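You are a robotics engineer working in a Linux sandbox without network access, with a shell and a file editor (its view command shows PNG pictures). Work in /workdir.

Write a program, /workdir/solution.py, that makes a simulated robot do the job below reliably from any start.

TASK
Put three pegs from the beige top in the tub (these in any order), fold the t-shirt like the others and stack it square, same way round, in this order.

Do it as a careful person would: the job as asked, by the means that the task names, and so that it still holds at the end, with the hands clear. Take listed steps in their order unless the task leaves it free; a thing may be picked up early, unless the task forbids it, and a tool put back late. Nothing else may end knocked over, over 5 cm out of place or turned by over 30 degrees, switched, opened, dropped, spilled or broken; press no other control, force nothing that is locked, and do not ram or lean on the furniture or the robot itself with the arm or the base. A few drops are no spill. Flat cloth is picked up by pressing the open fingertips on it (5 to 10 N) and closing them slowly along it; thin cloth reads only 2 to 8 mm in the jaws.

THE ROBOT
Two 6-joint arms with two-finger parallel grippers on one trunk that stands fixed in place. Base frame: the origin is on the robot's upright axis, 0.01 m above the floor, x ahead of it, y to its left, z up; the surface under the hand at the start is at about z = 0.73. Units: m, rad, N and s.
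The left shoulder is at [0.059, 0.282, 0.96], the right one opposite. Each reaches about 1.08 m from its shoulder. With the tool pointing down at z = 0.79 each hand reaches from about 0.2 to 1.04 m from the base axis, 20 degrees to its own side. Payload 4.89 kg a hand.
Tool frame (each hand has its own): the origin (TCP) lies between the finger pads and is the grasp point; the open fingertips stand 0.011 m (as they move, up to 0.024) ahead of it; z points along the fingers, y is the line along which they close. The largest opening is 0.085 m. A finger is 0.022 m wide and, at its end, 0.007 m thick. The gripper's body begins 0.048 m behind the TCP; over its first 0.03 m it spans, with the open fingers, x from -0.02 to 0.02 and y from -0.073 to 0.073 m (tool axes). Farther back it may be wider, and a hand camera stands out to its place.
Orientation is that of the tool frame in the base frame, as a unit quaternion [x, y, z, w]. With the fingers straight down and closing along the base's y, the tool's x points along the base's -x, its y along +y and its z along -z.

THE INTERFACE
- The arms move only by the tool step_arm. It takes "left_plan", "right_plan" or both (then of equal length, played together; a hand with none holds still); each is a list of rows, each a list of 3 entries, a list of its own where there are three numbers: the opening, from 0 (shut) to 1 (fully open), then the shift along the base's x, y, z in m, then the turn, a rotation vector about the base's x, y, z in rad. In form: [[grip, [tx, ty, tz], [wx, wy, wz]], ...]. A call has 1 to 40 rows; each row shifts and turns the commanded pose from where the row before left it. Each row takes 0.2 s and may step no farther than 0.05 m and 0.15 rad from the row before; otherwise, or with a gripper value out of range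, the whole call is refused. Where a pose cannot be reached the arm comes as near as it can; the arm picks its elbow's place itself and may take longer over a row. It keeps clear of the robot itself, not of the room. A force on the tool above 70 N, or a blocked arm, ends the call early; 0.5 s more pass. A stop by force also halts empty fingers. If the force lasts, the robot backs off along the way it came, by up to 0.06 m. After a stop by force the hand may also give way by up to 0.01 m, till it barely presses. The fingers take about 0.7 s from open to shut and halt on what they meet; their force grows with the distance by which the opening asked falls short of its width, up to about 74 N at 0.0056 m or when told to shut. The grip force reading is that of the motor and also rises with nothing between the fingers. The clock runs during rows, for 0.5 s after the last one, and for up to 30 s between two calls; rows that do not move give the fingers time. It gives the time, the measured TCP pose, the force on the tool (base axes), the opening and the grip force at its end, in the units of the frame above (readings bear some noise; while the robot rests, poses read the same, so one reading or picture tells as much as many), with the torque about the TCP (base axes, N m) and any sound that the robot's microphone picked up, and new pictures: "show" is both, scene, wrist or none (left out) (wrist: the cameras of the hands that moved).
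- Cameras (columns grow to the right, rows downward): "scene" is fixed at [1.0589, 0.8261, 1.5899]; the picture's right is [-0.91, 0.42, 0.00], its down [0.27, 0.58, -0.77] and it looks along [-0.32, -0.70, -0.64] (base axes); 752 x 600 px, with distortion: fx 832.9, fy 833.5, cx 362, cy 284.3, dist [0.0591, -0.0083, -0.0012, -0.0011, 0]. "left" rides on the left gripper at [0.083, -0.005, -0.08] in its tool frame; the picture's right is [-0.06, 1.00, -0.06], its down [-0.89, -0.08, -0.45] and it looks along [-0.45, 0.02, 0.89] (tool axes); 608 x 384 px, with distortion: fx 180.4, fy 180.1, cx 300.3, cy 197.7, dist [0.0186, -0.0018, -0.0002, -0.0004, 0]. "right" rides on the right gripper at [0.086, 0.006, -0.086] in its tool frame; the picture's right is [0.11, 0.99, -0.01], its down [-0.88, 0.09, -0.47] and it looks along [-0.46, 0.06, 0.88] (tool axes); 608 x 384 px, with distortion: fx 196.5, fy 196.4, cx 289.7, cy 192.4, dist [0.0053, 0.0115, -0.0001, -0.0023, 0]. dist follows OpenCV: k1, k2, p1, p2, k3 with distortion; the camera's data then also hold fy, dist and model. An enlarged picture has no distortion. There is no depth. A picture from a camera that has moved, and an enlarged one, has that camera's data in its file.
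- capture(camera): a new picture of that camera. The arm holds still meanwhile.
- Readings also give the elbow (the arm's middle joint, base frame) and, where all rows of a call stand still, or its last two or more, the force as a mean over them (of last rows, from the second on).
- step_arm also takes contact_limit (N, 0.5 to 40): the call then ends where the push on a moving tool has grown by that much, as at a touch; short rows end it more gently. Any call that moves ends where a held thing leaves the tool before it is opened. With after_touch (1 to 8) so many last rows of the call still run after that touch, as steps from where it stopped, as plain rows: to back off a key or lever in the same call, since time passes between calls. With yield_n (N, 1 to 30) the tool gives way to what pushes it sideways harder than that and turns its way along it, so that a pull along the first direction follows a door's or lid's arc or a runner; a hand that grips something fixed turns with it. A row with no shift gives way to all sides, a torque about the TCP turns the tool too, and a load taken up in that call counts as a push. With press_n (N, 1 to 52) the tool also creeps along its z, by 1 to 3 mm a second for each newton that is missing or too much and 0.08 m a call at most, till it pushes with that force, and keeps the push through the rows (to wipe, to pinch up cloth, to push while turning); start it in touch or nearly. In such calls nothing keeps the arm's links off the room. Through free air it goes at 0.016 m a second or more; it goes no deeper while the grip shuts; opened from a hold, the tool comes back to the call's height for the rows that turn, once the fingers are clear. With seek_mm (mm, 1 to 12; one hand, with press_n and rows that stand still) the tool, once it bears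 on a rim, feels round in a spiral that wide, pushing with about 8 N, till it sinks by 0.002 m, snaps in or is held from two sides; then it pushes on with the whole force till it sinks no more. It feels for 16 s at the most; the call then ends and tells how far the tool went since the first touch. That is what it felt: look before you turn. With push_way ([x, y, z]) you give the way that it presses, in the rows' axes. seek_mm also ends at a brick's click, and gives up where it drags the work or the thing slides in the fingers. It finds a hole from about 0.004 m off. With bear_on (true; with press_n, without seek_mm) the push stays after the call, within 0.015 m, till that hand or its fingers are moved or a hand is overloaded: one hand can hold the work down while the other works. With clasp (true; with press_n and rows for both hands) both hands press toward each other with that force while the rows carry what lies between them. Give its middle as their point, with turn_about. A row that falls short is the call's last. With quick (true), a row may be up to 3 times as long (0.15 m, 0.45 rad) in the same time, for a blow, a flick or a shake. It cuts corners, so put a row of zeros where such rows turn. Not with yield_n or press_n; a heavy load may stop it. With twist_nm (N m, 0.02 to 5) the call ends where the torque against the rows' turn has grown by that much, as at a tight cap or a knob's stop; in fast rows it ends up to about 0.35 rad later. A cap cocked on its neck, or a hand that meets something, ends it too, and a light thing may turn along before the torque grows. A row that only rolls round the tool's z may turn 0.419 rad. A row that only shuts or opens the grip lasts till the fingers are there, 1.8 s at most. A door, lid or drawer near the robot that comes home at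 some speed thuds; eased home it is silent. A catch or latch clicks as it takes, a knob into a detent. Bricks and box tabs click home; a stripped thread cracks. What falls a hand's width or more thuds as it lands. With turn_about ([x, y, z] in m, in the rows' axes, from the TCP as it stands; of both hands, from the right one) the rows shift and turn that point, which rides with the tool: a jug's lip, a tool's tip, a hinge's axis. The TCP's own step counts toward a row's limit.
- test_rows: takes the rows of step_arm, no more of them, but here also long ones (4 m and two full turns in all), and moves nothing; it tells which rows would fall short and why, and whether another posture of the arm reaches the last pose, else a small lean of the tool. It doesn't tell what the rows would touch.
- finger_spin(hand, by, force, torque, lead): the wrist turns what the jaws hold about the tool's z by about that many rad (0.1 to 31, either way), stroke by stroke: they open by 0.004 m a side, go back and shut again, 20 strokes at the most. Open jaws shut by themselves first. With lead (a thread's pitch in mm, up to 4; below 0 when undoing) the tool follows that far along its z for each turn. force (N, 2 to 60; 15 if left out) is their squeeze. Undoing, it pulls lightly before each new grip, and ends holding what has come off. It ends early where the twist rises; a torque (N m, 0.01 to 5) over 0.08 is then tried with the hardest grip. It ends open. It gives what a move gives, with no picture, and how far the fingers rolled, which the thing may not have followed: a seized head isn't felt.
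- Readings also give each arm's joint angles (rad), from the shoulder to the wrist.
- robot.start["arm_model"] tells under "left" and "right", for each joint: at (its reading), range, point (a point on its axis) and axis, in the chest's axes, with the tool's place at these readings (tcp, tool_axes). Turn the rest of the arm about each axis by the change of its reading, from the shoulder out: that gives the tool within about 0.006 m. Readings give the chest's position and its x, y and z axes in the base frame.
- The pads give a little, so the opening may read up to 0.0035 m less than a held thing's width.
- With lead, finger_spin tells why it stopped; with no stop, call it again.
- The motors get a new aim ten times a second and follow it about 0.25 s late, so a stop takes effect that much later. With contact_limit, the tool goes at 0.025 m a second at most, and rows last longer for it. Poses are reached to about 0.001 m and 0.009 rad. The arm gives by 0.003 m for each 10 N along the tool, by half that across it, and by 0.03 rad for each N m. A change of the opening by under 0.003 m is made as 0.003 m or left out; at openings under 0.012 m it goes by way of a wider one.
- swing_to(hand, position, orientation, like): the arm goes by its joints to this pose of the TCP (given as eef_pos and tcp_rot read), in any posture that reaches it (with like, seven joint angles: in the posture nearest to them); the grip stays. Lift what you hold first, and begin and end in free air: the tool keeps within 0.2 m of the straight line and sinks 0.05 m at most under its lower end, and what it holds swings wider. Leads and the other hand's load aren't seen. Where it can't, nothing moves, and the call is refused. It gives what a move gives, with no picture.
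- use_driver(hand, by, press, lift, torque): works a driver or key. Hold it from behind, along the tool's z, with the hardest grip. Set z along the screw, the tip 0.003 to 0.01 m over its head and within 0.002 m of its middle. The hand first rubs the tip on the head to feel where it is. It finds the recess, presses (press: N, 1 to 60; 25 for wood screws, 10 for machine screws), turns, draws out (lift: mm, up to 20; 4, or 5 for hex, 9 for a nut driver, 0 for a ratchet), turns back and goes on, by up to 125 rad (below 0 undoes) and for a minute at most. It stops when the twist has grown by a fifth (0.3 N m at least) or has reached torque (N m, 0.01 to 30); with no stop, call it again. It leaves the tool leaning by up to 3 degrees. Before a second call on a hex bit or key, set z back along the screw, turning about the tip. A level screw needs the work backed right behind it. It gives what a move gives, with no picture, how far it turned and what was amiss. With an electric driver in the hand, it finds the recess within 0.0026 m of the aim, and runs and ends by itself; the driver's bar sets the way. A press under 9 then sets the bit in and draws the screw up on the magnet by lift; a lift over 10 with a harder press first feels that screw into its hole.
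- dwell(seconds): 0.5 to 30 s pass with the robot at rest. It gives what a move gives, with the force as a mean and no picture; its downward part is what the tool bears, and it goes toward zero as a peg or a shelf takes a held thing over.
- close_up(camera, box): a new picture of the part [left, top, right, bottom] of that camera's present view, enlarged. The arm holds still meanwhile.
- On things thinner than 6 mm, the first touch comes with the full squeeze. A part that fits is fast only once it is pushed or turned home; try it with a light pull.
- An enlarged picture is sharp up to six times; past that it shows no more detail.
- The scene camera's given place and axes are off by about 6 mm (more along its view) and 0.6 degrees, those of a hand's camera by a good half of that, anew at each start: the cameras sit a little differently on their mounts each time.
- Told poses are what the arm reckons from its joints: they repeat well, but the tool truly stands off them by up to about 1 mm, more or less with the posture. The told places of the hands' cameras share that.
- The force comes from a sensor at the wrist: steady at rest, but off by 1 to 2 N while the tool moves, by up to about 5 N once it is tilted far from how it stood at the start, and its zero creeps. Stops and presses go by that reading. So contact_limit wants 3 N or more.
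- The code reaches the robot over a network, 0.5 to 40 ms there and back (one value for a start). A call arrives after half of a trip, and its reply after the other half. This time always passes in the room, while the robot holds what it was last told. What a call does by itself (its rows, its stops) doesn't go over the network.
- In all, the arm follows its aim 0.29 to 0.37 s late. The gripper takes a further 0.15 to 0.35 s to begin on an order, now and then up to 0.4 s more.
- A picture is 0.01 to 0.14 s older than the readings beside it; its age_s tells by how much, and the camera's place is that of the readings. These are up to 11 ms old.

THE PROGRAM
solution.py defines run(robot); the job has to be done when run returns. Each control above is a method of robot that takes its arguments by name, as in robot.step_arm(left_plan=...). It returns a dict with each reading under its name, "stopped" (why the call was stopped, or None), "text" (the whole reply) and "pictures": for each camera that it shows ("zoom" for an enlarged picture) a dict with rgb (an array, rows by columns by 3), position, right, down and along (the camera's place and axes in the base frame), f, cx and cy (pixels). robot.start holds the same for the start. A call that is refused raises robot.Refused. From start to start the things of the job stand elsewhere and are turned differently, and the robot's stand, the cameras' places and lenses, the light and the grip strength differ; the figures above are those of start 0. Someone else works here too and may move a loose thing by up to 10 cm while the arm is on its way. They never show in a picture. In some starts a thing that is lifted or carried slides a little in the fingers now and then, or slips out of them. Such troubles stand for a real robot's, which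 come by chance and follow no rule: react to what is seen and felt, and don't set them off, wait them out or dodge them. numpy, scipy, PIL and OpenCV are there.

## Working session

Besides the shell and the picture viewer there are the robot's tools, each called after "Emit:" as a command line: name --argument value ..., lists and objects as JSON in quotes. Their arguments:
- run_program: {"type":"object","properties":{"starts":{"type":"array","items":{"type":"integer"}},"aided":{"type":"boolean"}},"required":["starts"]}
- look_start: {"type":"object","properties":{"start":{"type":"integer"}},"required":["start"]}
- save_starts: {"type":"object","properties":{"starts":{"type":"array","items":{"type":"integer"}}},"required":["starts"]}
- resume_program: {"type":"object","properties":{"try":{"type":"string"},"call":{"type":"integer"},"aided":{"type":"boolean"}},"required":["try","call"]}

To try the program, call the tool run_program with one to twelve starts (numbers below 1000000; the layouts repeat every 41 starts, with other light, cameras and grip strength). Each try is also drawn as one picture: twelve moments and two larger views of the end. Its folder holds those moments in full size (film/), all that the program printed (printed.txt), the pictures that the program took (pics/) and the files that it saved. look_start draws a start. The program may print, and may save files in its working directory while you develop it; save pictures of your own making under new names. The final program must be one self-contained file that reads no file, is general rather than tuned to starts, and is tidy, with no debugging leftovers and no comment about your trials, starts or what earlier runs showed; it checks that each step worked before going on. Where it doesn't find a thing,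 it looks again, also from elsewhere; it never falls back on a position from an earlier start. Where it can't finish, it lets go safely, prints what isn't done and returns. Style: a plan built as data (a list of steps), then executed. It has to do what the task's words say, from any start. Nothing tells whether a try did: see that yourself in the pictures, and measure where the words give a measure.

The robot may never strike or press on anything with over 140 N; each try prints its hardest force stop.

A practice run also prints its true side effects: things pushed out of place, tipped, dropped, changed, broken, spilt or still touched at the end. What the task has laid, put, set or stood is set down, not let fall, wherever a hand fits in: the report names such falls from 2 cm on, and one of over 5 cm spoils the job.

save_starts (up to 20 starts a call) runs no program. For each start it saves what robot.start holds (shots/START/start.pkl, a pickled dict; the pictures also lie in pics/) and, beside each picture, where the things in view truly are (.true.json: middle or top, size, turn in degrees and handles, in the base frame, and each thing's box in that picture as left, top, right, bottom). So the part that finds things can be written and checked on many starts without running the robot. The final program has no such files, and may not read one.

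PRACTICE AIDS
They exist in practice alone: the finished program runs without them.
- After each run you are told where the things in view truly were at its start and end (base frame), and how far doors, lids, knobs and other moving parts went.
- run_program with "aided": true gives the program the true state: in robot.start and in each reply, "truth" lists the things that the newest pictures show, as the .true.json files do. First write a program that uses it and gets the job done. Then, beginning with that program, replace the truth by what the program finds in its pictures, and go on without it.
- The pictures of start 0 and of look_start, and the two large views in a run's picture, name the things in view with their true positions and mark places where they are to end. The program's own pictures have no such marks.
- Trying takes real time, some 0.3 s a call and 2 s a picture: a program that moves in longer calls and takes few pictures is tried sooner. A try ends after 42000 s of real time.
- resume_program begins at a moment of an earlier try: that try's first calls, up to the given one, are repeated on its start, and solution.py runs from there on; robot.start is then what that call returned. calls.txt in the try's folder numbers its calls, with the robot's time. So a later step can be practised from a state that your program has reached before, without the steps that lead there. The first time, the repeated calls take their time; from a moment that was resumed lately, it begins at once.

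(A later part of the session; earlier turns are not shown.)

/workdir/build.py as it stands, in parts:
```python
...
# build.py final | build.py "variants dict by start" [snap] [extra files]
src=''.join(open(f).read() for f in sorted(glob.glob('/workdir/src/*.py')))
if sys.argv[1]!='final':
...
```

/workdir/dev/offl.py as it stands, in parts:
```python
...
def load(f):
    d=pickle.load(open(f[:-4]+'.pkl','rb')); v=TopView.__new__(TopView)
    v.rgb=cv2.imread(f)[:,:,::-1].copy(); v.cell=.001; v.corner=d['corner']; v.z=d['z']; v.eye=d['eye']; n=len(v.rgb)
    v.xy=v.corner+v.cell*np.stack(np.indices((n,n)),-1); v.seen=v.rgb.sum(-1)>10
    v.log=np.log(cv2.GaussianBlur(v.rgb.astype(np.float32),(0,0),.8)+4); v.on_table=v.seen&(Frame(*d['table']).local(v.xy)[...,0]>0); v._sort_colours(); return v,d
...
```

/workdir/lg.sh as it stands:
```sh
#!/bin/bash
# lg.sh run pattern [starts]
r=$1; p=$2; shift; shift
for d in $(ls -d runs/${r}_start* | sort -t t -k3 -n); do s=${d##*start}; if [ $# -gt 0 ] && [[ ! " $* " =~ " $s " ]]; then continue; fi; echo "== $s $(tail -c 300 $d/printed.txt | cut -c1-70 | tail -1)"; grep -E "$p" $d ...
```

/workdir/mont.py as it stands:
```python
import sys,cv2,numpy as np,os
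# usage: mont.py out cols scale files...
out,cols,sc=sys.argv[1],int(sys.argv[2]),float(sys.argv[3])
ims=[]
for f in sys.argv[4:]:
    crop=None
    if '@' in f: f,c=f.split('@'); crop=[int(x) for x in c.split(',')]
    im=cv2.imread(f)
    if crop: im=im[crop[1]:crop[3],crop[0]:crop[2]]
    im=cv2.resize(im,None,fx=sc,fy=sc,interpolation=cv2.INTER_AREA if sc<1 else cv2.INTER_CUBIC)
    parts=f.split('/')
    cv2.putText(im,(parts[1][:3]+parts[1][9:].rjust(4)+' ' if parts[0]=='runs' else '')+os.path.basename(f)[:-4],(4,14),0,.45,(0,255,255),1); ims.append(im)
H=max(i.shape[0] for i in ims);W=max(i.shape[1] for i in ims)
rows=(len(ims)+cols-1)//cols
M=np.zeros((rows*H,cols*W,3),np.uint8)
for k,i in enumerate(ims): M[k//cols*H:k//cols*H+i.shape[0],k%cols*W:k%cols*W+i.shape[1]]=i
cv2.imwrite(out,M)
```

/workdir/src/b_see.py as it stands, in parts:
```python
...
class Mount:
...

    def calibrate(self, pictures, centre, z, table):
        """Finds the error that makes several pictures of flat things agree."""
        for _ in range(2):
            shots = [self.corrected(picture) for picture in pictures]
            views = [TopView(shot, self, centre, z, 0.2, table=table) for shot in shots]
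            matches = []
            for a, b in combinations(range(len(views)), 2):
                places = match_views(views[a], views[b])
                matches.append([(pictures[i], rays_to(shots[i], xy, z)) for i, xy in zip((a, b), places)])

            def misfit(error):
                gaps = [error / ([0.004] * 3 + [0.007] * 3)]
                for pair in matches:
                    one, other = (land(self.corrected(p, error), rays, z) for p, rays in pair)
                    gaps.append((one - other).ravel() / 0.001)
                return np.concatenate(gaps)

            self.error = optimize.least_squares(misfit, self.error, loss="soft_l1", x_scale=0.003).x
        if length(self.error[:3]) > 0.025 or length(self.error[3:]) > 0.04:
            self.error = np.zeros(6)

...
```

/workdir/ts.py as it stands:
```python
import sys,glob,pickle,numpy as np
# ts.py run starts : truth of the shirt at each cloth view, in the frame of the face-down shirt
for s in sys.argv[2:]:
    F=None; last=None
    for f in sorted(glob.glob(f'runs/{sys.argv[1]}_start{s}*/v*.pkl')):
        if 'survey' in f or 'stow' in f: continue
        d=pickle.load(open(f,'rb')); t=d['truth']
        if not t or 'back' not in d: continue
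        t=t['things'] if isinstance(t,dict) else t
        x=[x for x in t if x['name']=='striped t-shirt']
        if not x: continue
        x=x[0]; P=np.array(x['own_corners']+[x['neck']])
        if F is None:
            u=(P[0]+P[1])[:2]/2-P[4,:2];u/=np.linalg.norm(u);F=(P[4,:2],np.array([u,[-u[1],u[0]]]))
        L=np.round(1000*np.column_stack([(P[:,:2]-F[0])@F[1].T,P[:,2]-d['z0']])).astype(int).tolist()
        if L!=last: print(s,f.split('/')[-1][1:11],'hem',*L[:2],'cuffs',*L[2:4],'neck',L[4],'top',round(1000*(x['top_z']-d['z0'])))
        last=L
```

View /workdir/pics/m0.png

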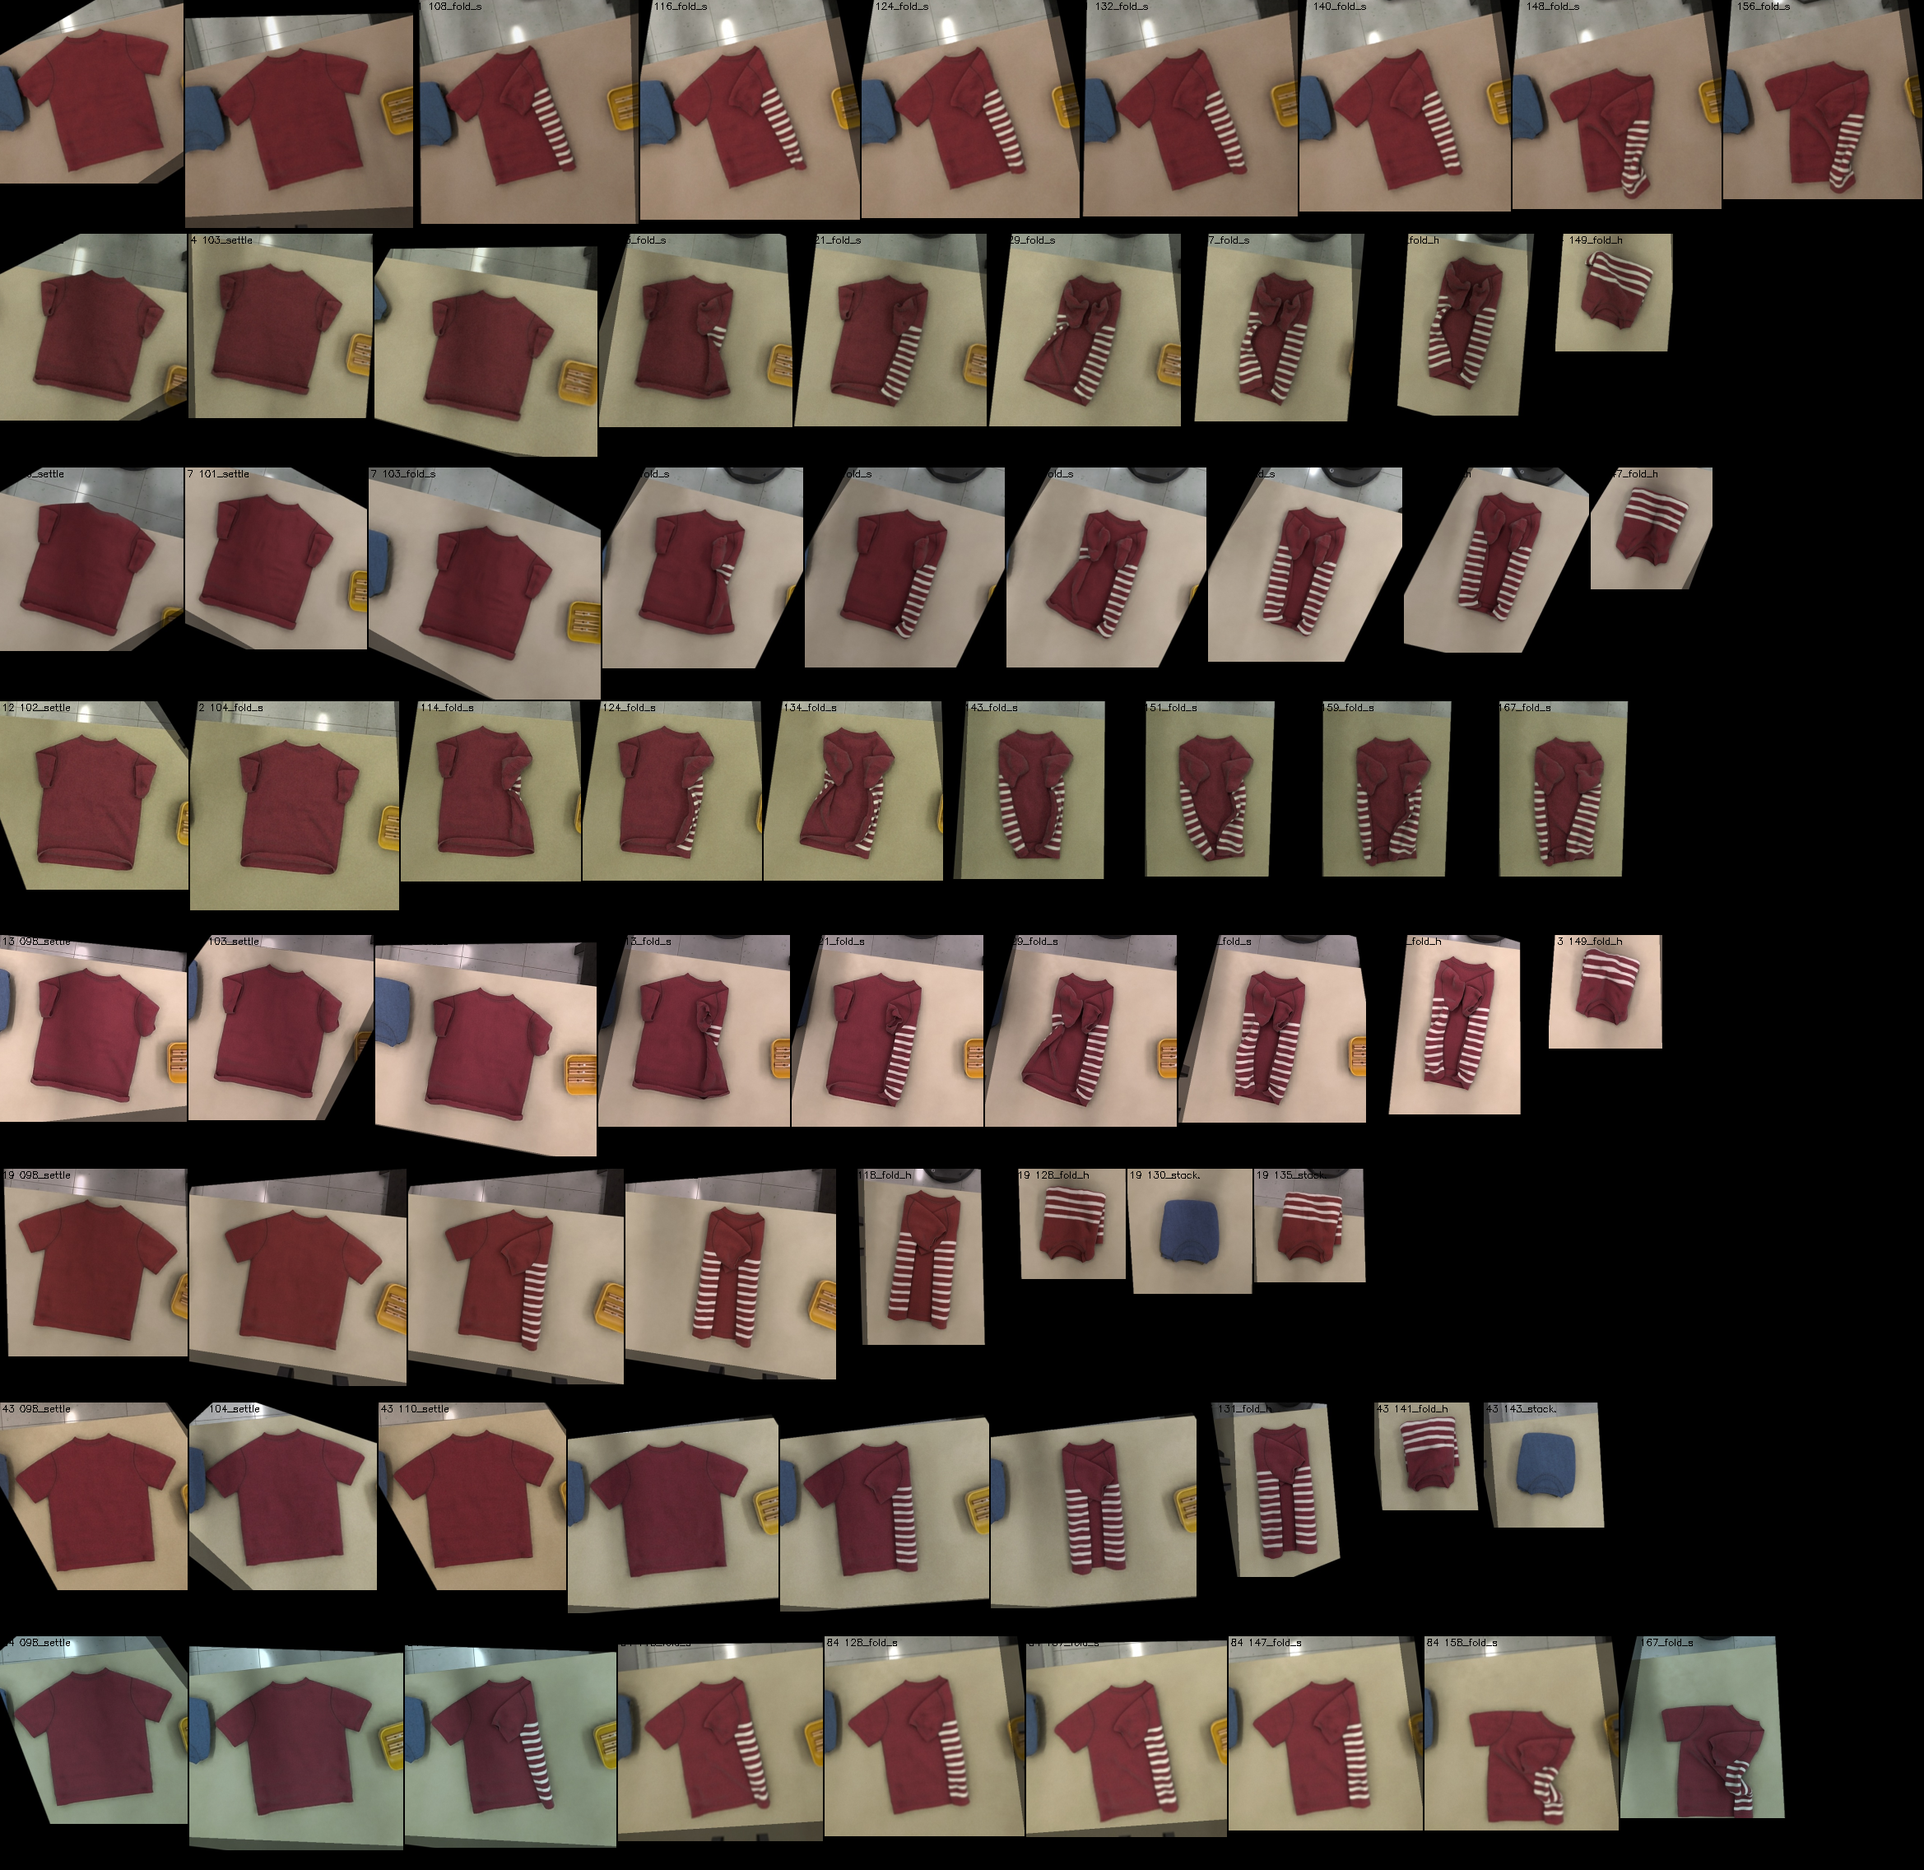

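```bash
cd /workdir && W=170 ./lg.sh 009 "\] turn_over/take_hem/pinch .*g0.00|\] turn_over/take_hem \||\] turn_over \|" ; ls runs/009_start7 | head -60 | tr '\n' ' '
```

```text
== 1 Stopped: the sides do not stay folded. Not done: fold its sides in; fo
[90] turn_over/take_hem/pinch | l [0.6991, 0.1273, 0.7702] g0.0022 79.4 | r [0.7878, -0.0837, 0.7698] g0.0033 53.3 
== 4 Stopped: an arm met something in its way. Not done: stack the shirt on
[90] turn_over/take_hem/pinch | l [0.6785, -0.1775, 0.7633] g0.0043 11.9 | r [0.6657, -0.4047, 0.7621] g0.0043 11.0 
== 7 Stopped: the folded shirt was not caught. Not done: stack the shirt on
[88] turn_over/take_hem/pinch | l [0.6483, -0.2034, 0.7603] g0.0028 57.4 | r [0.6114, -0.4289, 0.7605] g0.0028 57.5 
== 12 Stopped: the sides do not stay folded. Not done: fold its sides in; fo
[90] turn_over/take_hem/pinch | l [0.6713, -0.0866, 0.7634] g0.0 53.3 | r [0.6726, -0.3149, 0.7642] g0.0023 77.9 
[94] turn_over/take_hem/pinch | l [0.6721, -0.0872, 0.7635] g0.0023 78.1 
== 13 
[90] turn_over/take_hem/pinch | l [0.6641, -0.1203, 0.7643] g0.0053 2.5 | r [0.654, -0.347, 0.7642] g0.0041 27.0 
== 19 Stopped: an arm met something in its way. Not done: stack the shirt on
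[90] turn_over/take_hem/pinch | l [0.6766, -0.0983, 0.7605] g0.0032 46.2 | r [0.6711, -0.3268, 0.7615] g0.0044 15.6 
== 43 
[90] turn_over/take_hem/pinch | l [0.674, 0.0186, 0.766] g0.0036 36.2 | r [0.7162, -0.205, 0.7664] g0.0029 51.4 
== 84 Stopped: the sides do not stay folded. Not done: fold its sides in; fo
[90] turn_over/take_hem/pinch | l [0.6753, 0.0182, 0.7669] g0.004 16.6 | r [0.7195, -0.2058, 0.7663] g0.0032 49.5 
calls.txt film film.png log.txt pics printed.txt solution.py v005_survey.jpg v005_survey.pkl v007_survey.jpg v007_survey.pkl v009_survey.jpg v009_survey.pkl v031_survey.jpg v031_survey.pkl v033_survey.jpg v033_survey.pkl v035_survey.jpg v035_survey.pkl v037_stow_pegs.jpg v037_stow_pegs.pkl v039_stow_pegs.jpg v039_stow_pegs.pkl v041_stow_pegs.jpg v041_stow_pegs.pkl v047_stow_pegs.jpg v047_stow_pegs.pkl v052_stow_pegs.jpg v052_stow_pegs.pkl v054_stow_pegs.jpg v054_stow_pegs.pkl v056_stow_pegs.jpg v056_stow_pegs.pkl v062_stow_pegs.jpg v062_stow_pegs.pkl v067_stow_pegs.jpg v067_stow_pegs.pkl v069_stow_pegs.jpg v069_stow_pegs.pkl v071_stow_pegs.jpg v071_stow_pegs.pkl v077_stow_pegs.jpg v077_stow_pegs.pkl v082_stow_pegs.jpg v082_stow_pegs.pkl v084_turn_over.jpg v084_turn_over.pkl v096_settle.jpg v096_settle.pkl v101_settle.jpg v101_settle.pkl v103_fold_sides.jpg v103_fold_sides.pkl v111_fold_sides.jpg v111_fold_sides.pkl v119_fold_sides.jpg v119_fold_sides.pkl v127_fold_sides.jpg v127_fold_sides.pkl v135_fold_sides.jpg 
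```

```bash
cd /workdir && W=150 ./lg.sh 009 "\] turn_over(/take_hem)? t=" 1 4 7 12 13 19; grep -h "^z " runs/009_start{1,4,7,12,13,19}/log.txt | cut -c1-110; rm -f pics/m0.png; python3 mont.py pics/m0.png 3 1.3 runs/009_start7/v103_fold_sides.jpg@110,110,600,600 runs/009_start12/v104_fold_sides.jpg@110,110,600,600 runs/009_start19/v100*.jpg@110,110,600,600
```

```text
== 1 Stopped: the sides do not stay folded. Not done: fold its sides in; fo
[91] turn_over/take_hem | l [0.6978, 0.1279, 0.838] g0.0022 79.2 | r [0.7875, -0.0841, 0.8373] g0.003 53.4 
[92] turn_over | l [0.5642, 0.1413, 0.9869] g0.0022 79.4 | r [0.6201, -0.0818, 0.987] g0.003 52.8 
[93] turn_over | l [0.9406, 0.2342, 0.7828] g0.0022 79.9 | r [0.9863, 0.0065, 0.7802] g0.003 53.3 
== 4 Stopped: an arm met something in its way. Not done: stack the shirt on
[91] turn_over/take_hem | l [0.6781, -0.1763, 0.8287] g0.0043 11.8 | r [0.6653, -0.4057, 0.83] g0.0043 10.9 
[92] turn_over | l [0.5649, -0.1227, 0.9789] g0.0043 11.9 | r [0.5315, -0.3497, 0.9787] g0.0043 10.8 
[93] turn_over | l [0.8987, -0.1652, 0.7712] g0.004 9.9 | r [0.8756, -0.4009, 0.7749] g0.0043 10.8 
== 7 Stopped: the folded shirt was not caught. Not done: stack the shirt on
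[89] turn_over/take_hem | l [0.647, -0.2025, 0.8262] g0.0028 57.8 | r [0.6109, -0.4286, 0.8282] g0.0028 57.6 
[90] turn_over | l [0.5364, -0.161, 0.9778] g0.0028 57.6 | r [0.4799, -0.3839, 0.9776] g0.0028 57.7 
[91] turn_over | l [0.8447, -0.232, 0.7699] g0.0028 57.6 | r [0.7993, -0.4629, 0.7739] g0.0028 57.1 
== 12 Stopped: the sides do not stay folded. Not done: fold its sides in; fo
[95] turn_over/take_hem | l [0.6706, -0.0846, 0.8294] g0.0023 77.3 | r [0.6723, -0.3152, 0.8313] g0.0023 77.7 
[96] turn_over | l [0.5591, -0.051, 0.9799] g0.0023 78.1 | r [0.54, -0.2803, 0.9798] g0.0023 77.8 
[97] turn_over | l [0.9539, -0.0756, 0.7729] g0.0023 78.0 | r [0.9478, -0.3115, 0.7756] g0.0023 77.4 
== 13 
[91] turn_over/take_hem | l [0.6643, -0.1179, 0.8319] g0.0036 26.1 | r [0.6525, -0.3473, 0.8321] g0.0031 26.6 
[92] turn_over | l [0.5506, -0.0658, 0.9805] g0.0031 26.5 | r [0.5206, -0.2941, 0.9806] g0.0031 26.9 
[93] turn_over | l [0.9354, -0.1113, 0.7729] g0.0031 26.7 | r [0.9166, -0.3464, 0.7764] g0.0031 27.0 
== 19 Stopped: an arm met something in its way. Not done: stack the shirt on
[91] turn_over/take_hem | l [0.675, -0.0967, 0.8281] g0.0032 46.2 | r [0.67, -0.3264, 0.8284] g0.0044 14.9 
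[92] turn_over | l [0.5642, -0.0511, 0.9774] g0.0032 45.8 | r [0.5402, -0.2796, 0.9775] g0.0039 14.3 
[93] turn_over | l [0.9455, -0.0868, 0.7701] g0.0028 46.3 | r [0.9305, -0.3216, 0.7734] g0.0039 13.9 
z 0.7437 table (array([0.6584, 0.0537 ]), 0.2443) pile (array([ 0.8593, -0.1974]), 0.1483, ((0.1700), (0.1525)
z 0.7358 table (array([ 0.6139, -0.2686]), -0.1483) pile (array([ 0.6823, -0.6162 ]), 0.4952, ((0.1658), (0.14
z 0.7342 table (array([ 0.5684, -0.3205]), -0.2443) pile (array([ 0.7095, -0.6603]), -0.1730, ((0.1692), (0.15
z 0.7370 table (array([ 0.6173, -0.1954]), -0.0785) pile (array([ 0.8114, -0.5475]), 0.1451, ((0.1694), (0.152
z 0.7377 table (array([ 0.5988, -0.2393]), -0.1308) pile (array([ 0.7051 , -0.4926]), -0.1536, ((0.1703), (0.1
z 0.7346 table (array([ 0.6184, -0.2058]), -0.1047) pile (array([ 0.8064, -0.5774]), -0.0312, ((0.1688), (0.15[ WARN:0@0.018] global loadsave.cpp:275 findDecoder imread_('runs/009_start19/v100*.jpg'): can't open/read file: check file path/integrity
Traceback (most recent call last):
  File "/workdir/mont.py", line 9, in <module>
    if crop: im=im[crop[1]:crop[3],crop[0]:crop[2]]
                ~~^^^^^^^^^^^^^^^^^^^^^^^^^^^^^^^^^
TypeError: 'NoneType' object is not subscriptable
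```

View /workdir/pics/m0.png

```text
The path /workdir/pics/m0.png does not exist. Please provide a valid path.
```

```bash
cd /workdir && rm -f pics/m0.png; python3 mont.py pics/m0.png 3 1.3 runs/009_start7/v103_fold_sides.jpg@110,110,600,600 runs/009_start12/v104_fold_sides.jpg@110,110,600,600 $(ls runs/009_start19/v*fold_sides.jpg | head -1)@110,110,600,600; python3 ts.py 009 7 12 13 19 4| grep -E "settle"
```

```text
7 096_settle hem [288, 132, 8] [285, -132, 14] cuffs [40, -121, 12] [41, 123, 12] neck [0, 0, -16] top 18
7 101_settle hem [374, 132, 8] [372, -131, 14] cuffs [129, -118, 12] [128, 121, 12] neck [81, -3, 1] top 17
12 102_settle hem [322, 121, 22] [319, -121, 23] cuffs [51, -117, 15] [54, 116, 15] neck [0, 0, 3] top 25
13 098_settle hem [302, 131, 12] [295, -131, 15] cuffs [52, -118, 15] [67, 151, 8] neck [0, 0, 1] top 31
13 103_settle hem [321, 123, 12] [315, -139, 15] cuffs [72, -125, 15] [88, 148, 10] neck [21, -7, 1] top 32
19 098_settle hem [338, 129, 12] [343, -129, 10] cuffs [75, -208, 2] [74, 208, 3] neck [0, 0, 0] top 15
4 098_settle hem [296, 132, 12] [297, -132, 16] cuffs [54, -135, 19] [55, 139, 19] neck [0, 0, 0] top 28
4 103_settle hem [363, 133, 13] [365, -131, 17] cuffs [121, -133, 19] [123, 140, 19] neck [68, 2, 2] top 28
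4 098_settle hem [311, 400, 16] [398, 158, 17] cuffs [174, -5, 4] [38, 389, 5] neck [36, 168, 3] top 21
4 104_settle hem [315, 382, 16] [404, 141, 17] cuffs [178, -22, 5] [43, 372, 5] neck [41, 150, 3] top 21
4 110_settle hem [311, 398, 16] [396, 156, 17] cuffs [173, -7, 4] [36, 388, 5] neck [36, 166, 3] top 21
```

View /workdir/pics/m0.png

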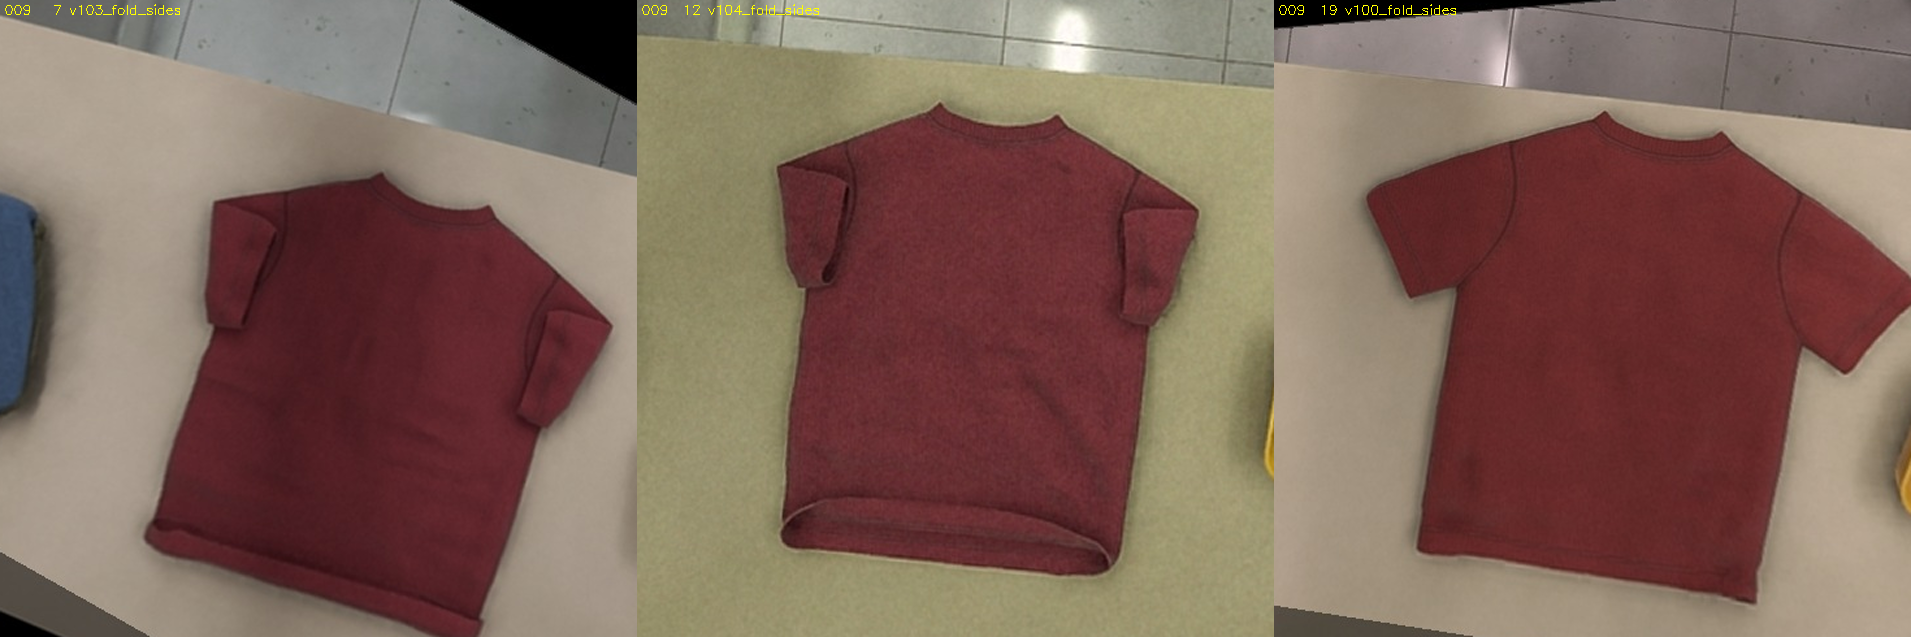

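```bash
cd /workdir && sed -i 's/_start{s}\*/_start{s}/' ts.py; python3 ts.py 009 7 13 19 4 43| grep -E "fold_h|stack"; rm -f pics/m0.png; python3 mont.py pics/m0.png 5 1.2 $(for s in 4 7 13 19 43; do echo $(ls runs/009_start$s/v*fold_half.jpg | tail -1)@80,80,400,400; done) $(for s in 4 7 13 19 43; do echo $(ls runs/009_start$s/v*stack.jpg | tail -1)@80,80,400,400; done); W=170 ./lg.sh 009 "\] stack" 7 4 19
```

```text
7 147_fold_h hem [228, 3, 10] [216, -14, 10] cuffs [247, -41, 5] [248, 15, 1] neck [305, -6, 1] top 37
7 154_stack. hem [82, 6, 10] [72, -11, 10] cuffs [101, -38, 6] [104, 17, 1] neck [158, 0, 1] top 35
13 149_fold_h hem [173, -6, 6] [160, -33, 7] cuffs [176, -58, 7] [173, 33, 10] neck [240, -11, 1] top 46
13 156_stack. hem [38, -8, 6] [24, -35, 7] cuffs [38, -60, 8] [38, 32, 11] neck [101, -14, 1] top 34
13 166_stack. hem [163, -291, 50] [150, -309, 55] cuffs [160, -340, 50] [147, -251, 51] neck [208, -295, 40] top 78
19 128_fold_h hem [218, 55, 5] [212, -24, 8] cuffs [204, 34, 5] [188, -49, 17] neck [265, 3, 1] top 36
19 135_stack. hem [58, 55, 5] [52, -24, 7] cuffs [45, 35, 5] [28, -49, 16] neck [105, 5, 1] top 28
4 149_fold_h hem [225, 25, 6] [200, 7, 14] cuffs [196, -57, 13] [245, 4, 3] neck [290, -3, 2] top 49
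4 156_stack. hem [78, 29, 6] [52, 11, 13] cuffs [47, -55, 10] [96, 8, 3] neck [141, 3, 2] top 39
43 141_fold_h hem [180, 34, 15] [183, -13, 15] cuffs [183, 3, 8] [158, -41, 16] neck [232, 3, 9] top 46
43 148_stack. hem [27, 42, 15] [31, -5, 15] cuffs [31, 12, 8] [5, -35, 15] neck [79, 11, 5] top 37
43 158_stack. hem [126, -280, 53] [124, -324, 53] cuffs [121, -300, 48] [89, -358, 58] neck [165, -320, 42] top 75
== 4 Stopped: an arm met something in its way. Not done: stack the shirt on
[150] stack/find_pile/find/look | r [0.6729, -0.5463, 1.0438] g0.0245 0.1 
[152] stack/slide | r [0.799, -0.2577, 0.8044] g0.0707 0.0 
[154] stack/slide | r [0.6537, -0.2193, 0.8232] g0.0707 0.0 
[155] stack/look_at_packet/find/look | r [0.7357, -0.2202, 0.9916] g0.0707 0.1 
[157] stack | r [0.5382, -0.1912, 0.7519] g0.0851 0.1 
[158] stack | r [0.5977, -0.2067, 0.7529] g0.0851 0.1 
[159] stack | r [0.5977, -0.2067, 0.753] g0.0032 95.8 
[160] stack | r [0.7369, -0.5865, 0.9222] g0.0032 95.8 
[161] stack | r [0.6211, -0.6491, 0.8027] g0.0032 95.5 
[162] stack | r [0.621, -0.6493, 0.8119] g0.0504 0.0 
[163] stack | r [0.5707, -0.6723, 0.8159] g0.0504 0.0 stopped in row 6 (right hand): the arm was blocked (hand on something outside); the commanded pose is now the measur
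== 7 Stopped: the folded shirt was not caught. Not done: stack the shirt on
[148] stack/find_pile/find/look | r [0.7545, -0.6054, 1.0798] g0.0248 0.0 
[150] stack/slide | r [0.7513, -0.3356, 0.8021] g0.0707 0.1 
[152] stack/slide | r [0.6092, -0.2886, 0.8242] g0.0707 0.1 
[153] stack/look_at_packet/find/look | r [0.679, -0.3321, 0.9584] g0.0707 0.1 
[155] stack | r [0.5159, -0.259, 0.8319] g0.0853 0.0 
[156] stack | r [0.5164, -0.2574, 0.8229] g0.0853 0.1 
[157] stack | r [0.5227, -0.2585, 0.8135] g0.0853 0.1 
[158] stack | r [0.5227, -0.2585, 0.8135] g0.0 42.5 
== 19 Stopped: an arm met something in its way. Not done: stack the shirt on
[129] stack/find_pile/find/look | r [0.807, -0.5085, 1.0456] g0.0248 0.0 
[131] stack/slide | r [0.8151, -0.1822, 0.8027] g0.0699 0.1 
[133] stack/slide | r [0.6558, -0.155, 0.8208] g0.0699 0.0 
[134] stack/look_at_packet/find/look | r [0.6556, -0.2265, 0.9928] g0.0697 0.1 
[136] stack | r [0.5383, -0.1345, 0.7514] g0.0851 0.1 
[137] stack | r [0.5995, -0.1454, 0.7517] g0.0851 0.1 
[138] stack | r [0.5995, -0.1454, 0.7517] g0.0053 45.8 
[139] stack | r [0.8694, -0.5789, 0.9206] g0.0053 45.9 
[140] stack | r [0.7336, -0.5747, 0.8029] g0.0048 45.6 
[141] stack | r [0.7334, -0.5753, 0.8097] g0.0508 0.0 
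[142] stack | r [0.6624, -0.5733, 0.8803] g0.0508 0.1 
[143] stack | r [0.6708, -0.5734, 0.9404] g0.0508 0.2 
[144] stack/find/look | r [0.8016, -0.6428, 0.9922] g0.0508 0.0 stopped in row 5 (right hand): the arm was blocked; the commanded pose is now the measured one
```

View /workdir/pics/m0.png

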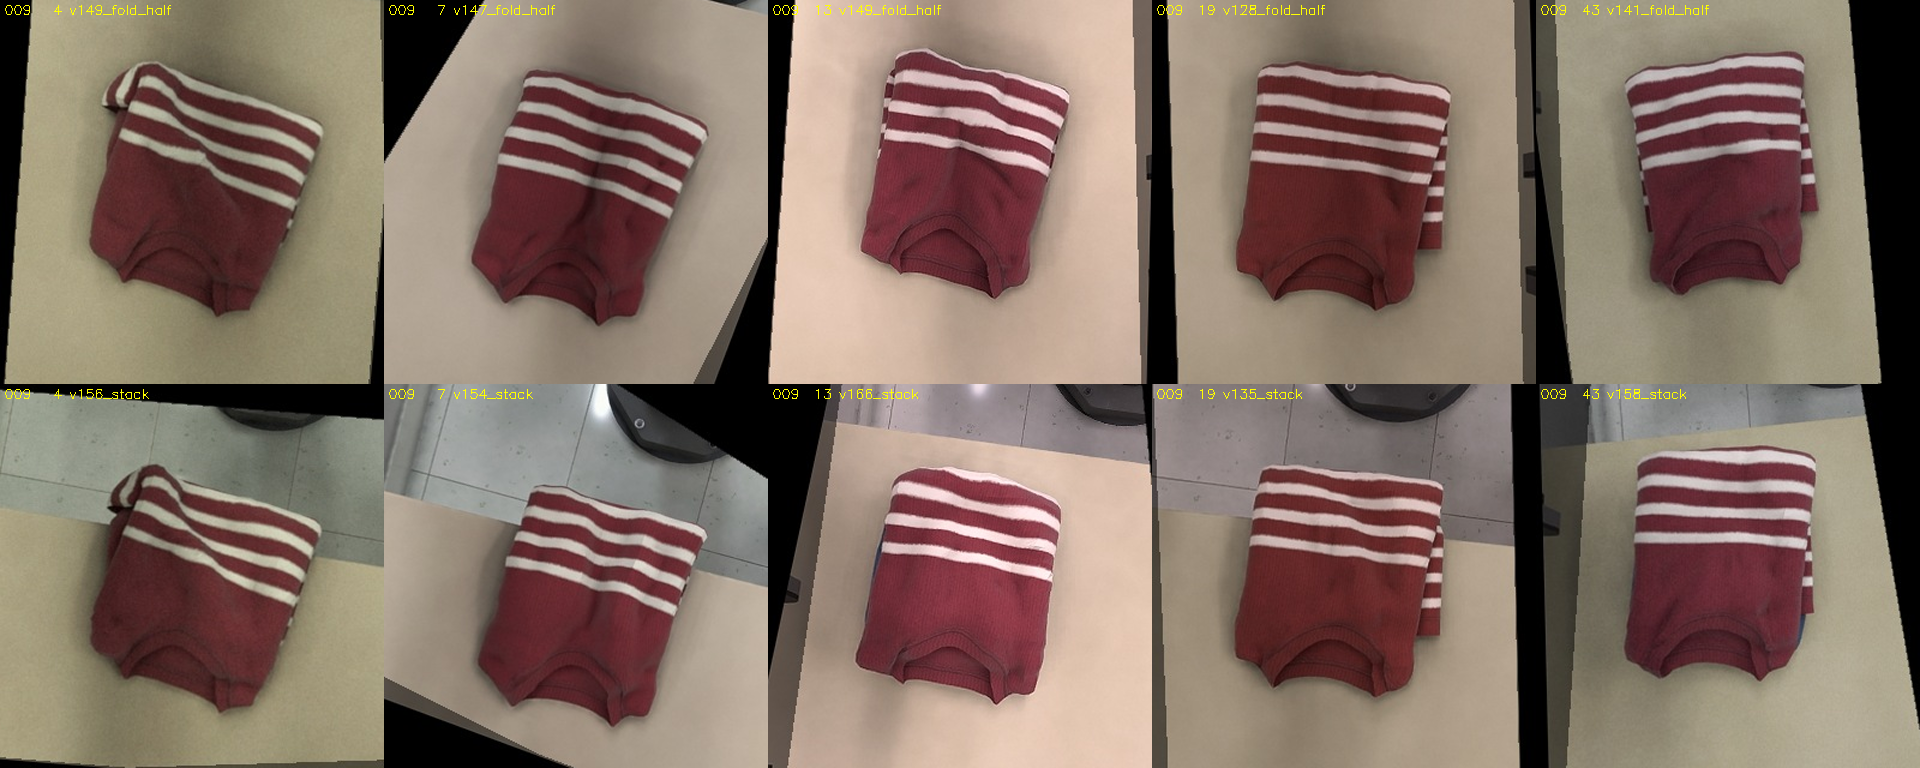

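```bash
cd /workdir && ls runs/009_start4/film; rm -f pics/m0.png; python3 mont.py pics/m0.png 3 0.75 $(for s in 4 19 7; do ls runs/009_start$s/film/* | tail -2 | head -1; done) $(for s in 4 19 7; do ls runs/009_start$s/film/* | tail -1; done); grep -E "^ *15[5-8]" runs/009_start7/calls.txt | cut -c1-300
```

```text
00_0s.png
01_22s.png
02_48s.png
03_66s.png
04_88s.png
05_105s.png
06_138s.png
07_171s.png
08_202s.png
09_242s.png
10_301s.png
11_337s.png
155 310.4 s step_arm
156 312.1 s step_arm
157 313.1 s step_arm
158 315.0 s step_arm
```

View /workdir/pics/m0.png

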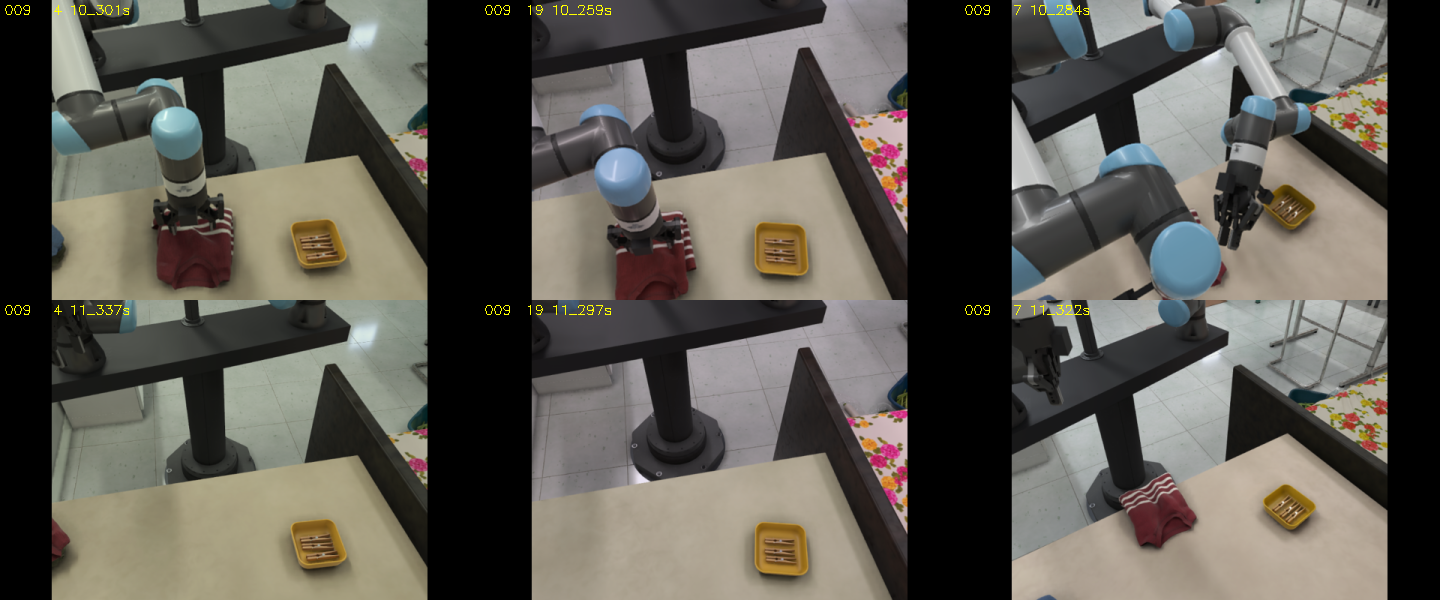

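```bash
cd /workdir && ls shots/4 shots/4/pics; cat dev/offl.py | head -40; cat > /tmp/w.py <<'E'
import sys,pickle,glob,json
exec(''.join(open(f).read() for f in sorted(glob.glob('/workdir/src/*.py'))))
ims=[]
for s in (4,19,7,0,1,12):
    S=pickle.load(open(f'shots/{s}/start.pkl','rb')); p=S['pictures']['right']
    im=p['rgb'][:,:,::-1].copy(); cv2.putText(im,str(s),(5,20),0,.7,(0,255,255),2); ims.append(im)
cv2.imwrite('pics/m0.png',np.vstack([np.hstack(ims[:3]),np.hstack(ims[3:])]))
print(json.dumps(S['arm_model']['right']))
T=json.load(open(glob.glob('shots/4/pics/*right.true.json')[0]))
for t in (T['things'] if isinstance(T,dict) else T): print(str(t)[:260])
E
rm -f pics/m0.png; python3 /tmp/w.py
```

```text
shots/4:
pics
start.pkl

shots/4/pics:
000_left.json
000_left.png
000_left.true.json
000_right.json
000_right.png
000_right.true.json
000_scene.json
000_scene.png
000_scene.true.json
import sys,glob,pickle,numpy as np,cv2
sys.path.insert(0,'/workdir')
exec(open('/workdir/src/a_geom.py').read()+open('/workdir/src/b_see.py').read())
def load(f):
    d=pickle.load(open(f[:-4]+'.pkl','rb')); v=TopView.__new__(TopView)
    v.rgb=cv2.imread(f)[:,:,::-1].copy(); v.cell=.001; v.corner=d['corner']; v.z=d['z']; v.eye=d['eye']; n=len(v.rgb)
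    v.xy=v.corner+v.cell*np.stack(np.indices((n,n)),-1); v.seen=v.rgb.sum(-1)>10
    v.log=np.log(cv2.GaussianBlur(v.rgb.astype(np.float32),(0,0),.8)+4); v.on_table=v.seen&(Frame(*d['table']).local(v.xy)[...,0]>0); v._sort_colours(); return v,d
if __name__=='__main__':
  ims=[]
  for dd in sorted(glob.glob('/workdir/runs/00[678]_*')):
    f=sorted(glob.glob(dd+'/v*stow*.jpg'))[-1]
    v,d=load(f); b=v.tub()
    if b is None: continue
    box=fit_box(v.outline(b),0); c=np.round((box.frame.origin-v.corner)*1000).astype(int)
    if min(c)<70: continue
    sl=np.s_[c[0]-70:c[0]+70,c[1]-70:c[1]+70]
    y=np.percentile(v.cool[b],30)
    w=np.clip((v.cool/y*-1+1),0,1)
    ims.append(np.vstack([v.rgb[sl][:,:,::-1],np.repeat((255*w[sl]).astype(np.uint8)[...,None],3,2)])); print(dd[-11:],round(y,2),np.round(box[1:],3),end='; ')
  cv2.imwrite('/workdir/pics/m0.png',np.hstack(ims[4:16]))
{"at": [-0.04782, 0.43459, 0.0, 1.47061, 1.90468, 1.5708, -0.04747], "range": [[-2.96706, 2.96706], [-1.65806, 1.95477], [0.0, 0.0], [0.03491, 2.86234], [-1.15192, 4.76475], [-2.96706, 2.96706], [-3.05433, 3.05433]], "point": [[0.06, -0.42, 0.0], [0.0666, -0.2822, 0.0], [0.0666, -0.2822, 0.0], [0.2391, -0.4216, 0.3855], [0.6089, -0.4392, 0.2568], [0.615, -0.3124, 0.2568], [0.7148, -0.3171, 0.1568]], "axis": [[0.0, 0.0, 1.0], [0.0477, 0.9989, 0.0], [0.0, 0.0, 0.0], [0.0477, 0.9989, 0.0], [-0.0477, -0.9989, 0.0], [-0.9989, 0.0477, 0.0005], [-0.0005, 0.0001, -1.0]], "slides": [false, false, false, false, false, false, false], "tcp": [0.7148, -0.3171, 0.0147], "tool_axes": [[-1.0, 0.0002, 0.0005], [0.0002, 1.0, 0.0001], [-0.0005, 0.0001, -1.0]]}
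{'name': 'peg', 'centre': [0.778, -0.106, 0.741], 'size': [0.069, 0.012, 0.01], 'yaw': -124.0, 'tilt': 0, 'foot_top_z': [0.736, 0.746], 'box': [394, 210, 425, 229]}
{'name': 'shirt tub', 'top': [0.91, -0.012, 0.74], 'size': [0.086, 0.086], 'yaw': -104.0}
{'name': 'peg', 'centre': [0.726, -0.025, 0.741], 'size': [0.069, 0.012, 0.01], 'yaw': -90.0, 'tilt': 0, 'foot_top_z': [0.736, 0.746], 'box': [434, 186, 474, 197]}
{'name': 'peg', 'centre': [0.803, 0.015, 0.741], 'size': [0.069, 0.012, 0.01], 'yaw': -74.0, 'tilt': 0, 'foot_top_z': [0.736, 0.746], 'box': [445, 214, 482, 232]}
{'name': 'striped t-shirt', 'centre': [0.829, -0.284, 0.741], 'corners': [[0.937, -0.096, 0.739], [0.661, -0.148, 0.738], [0.645, -0.417, 0.741], [0.937, -0.442, 0.738]], 'top_z': 0.771, 'own_corners': [[0.661, -0.148, 0.738], [0.645, -0.417, 0.741], [0.941, -
{'name': 'folded blue t-shirt', 'centre': [0.683, -0.616, 0.765], 'corners': [[0.735, -0.522, 0.771], [0.579, -0.607, 0.767], [0.63, -0.705, 0.768], [0.776, -0.656, 0.775]], 'top_z': 0.775, 'box': [53, 150, 190, 257]}
{'name': 'folded green t-shirt', 'centre': [0.691, -0.618, 0.745], 'corners': [[0.747, -0.526, 0.752], [0.587, -0.604, 0.749], [0.634, -0.704, 0.749], [0.782, -0.662, 0.755]], 'top_z': 0.755, 'box': [123, 153, 194, 251]}
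```

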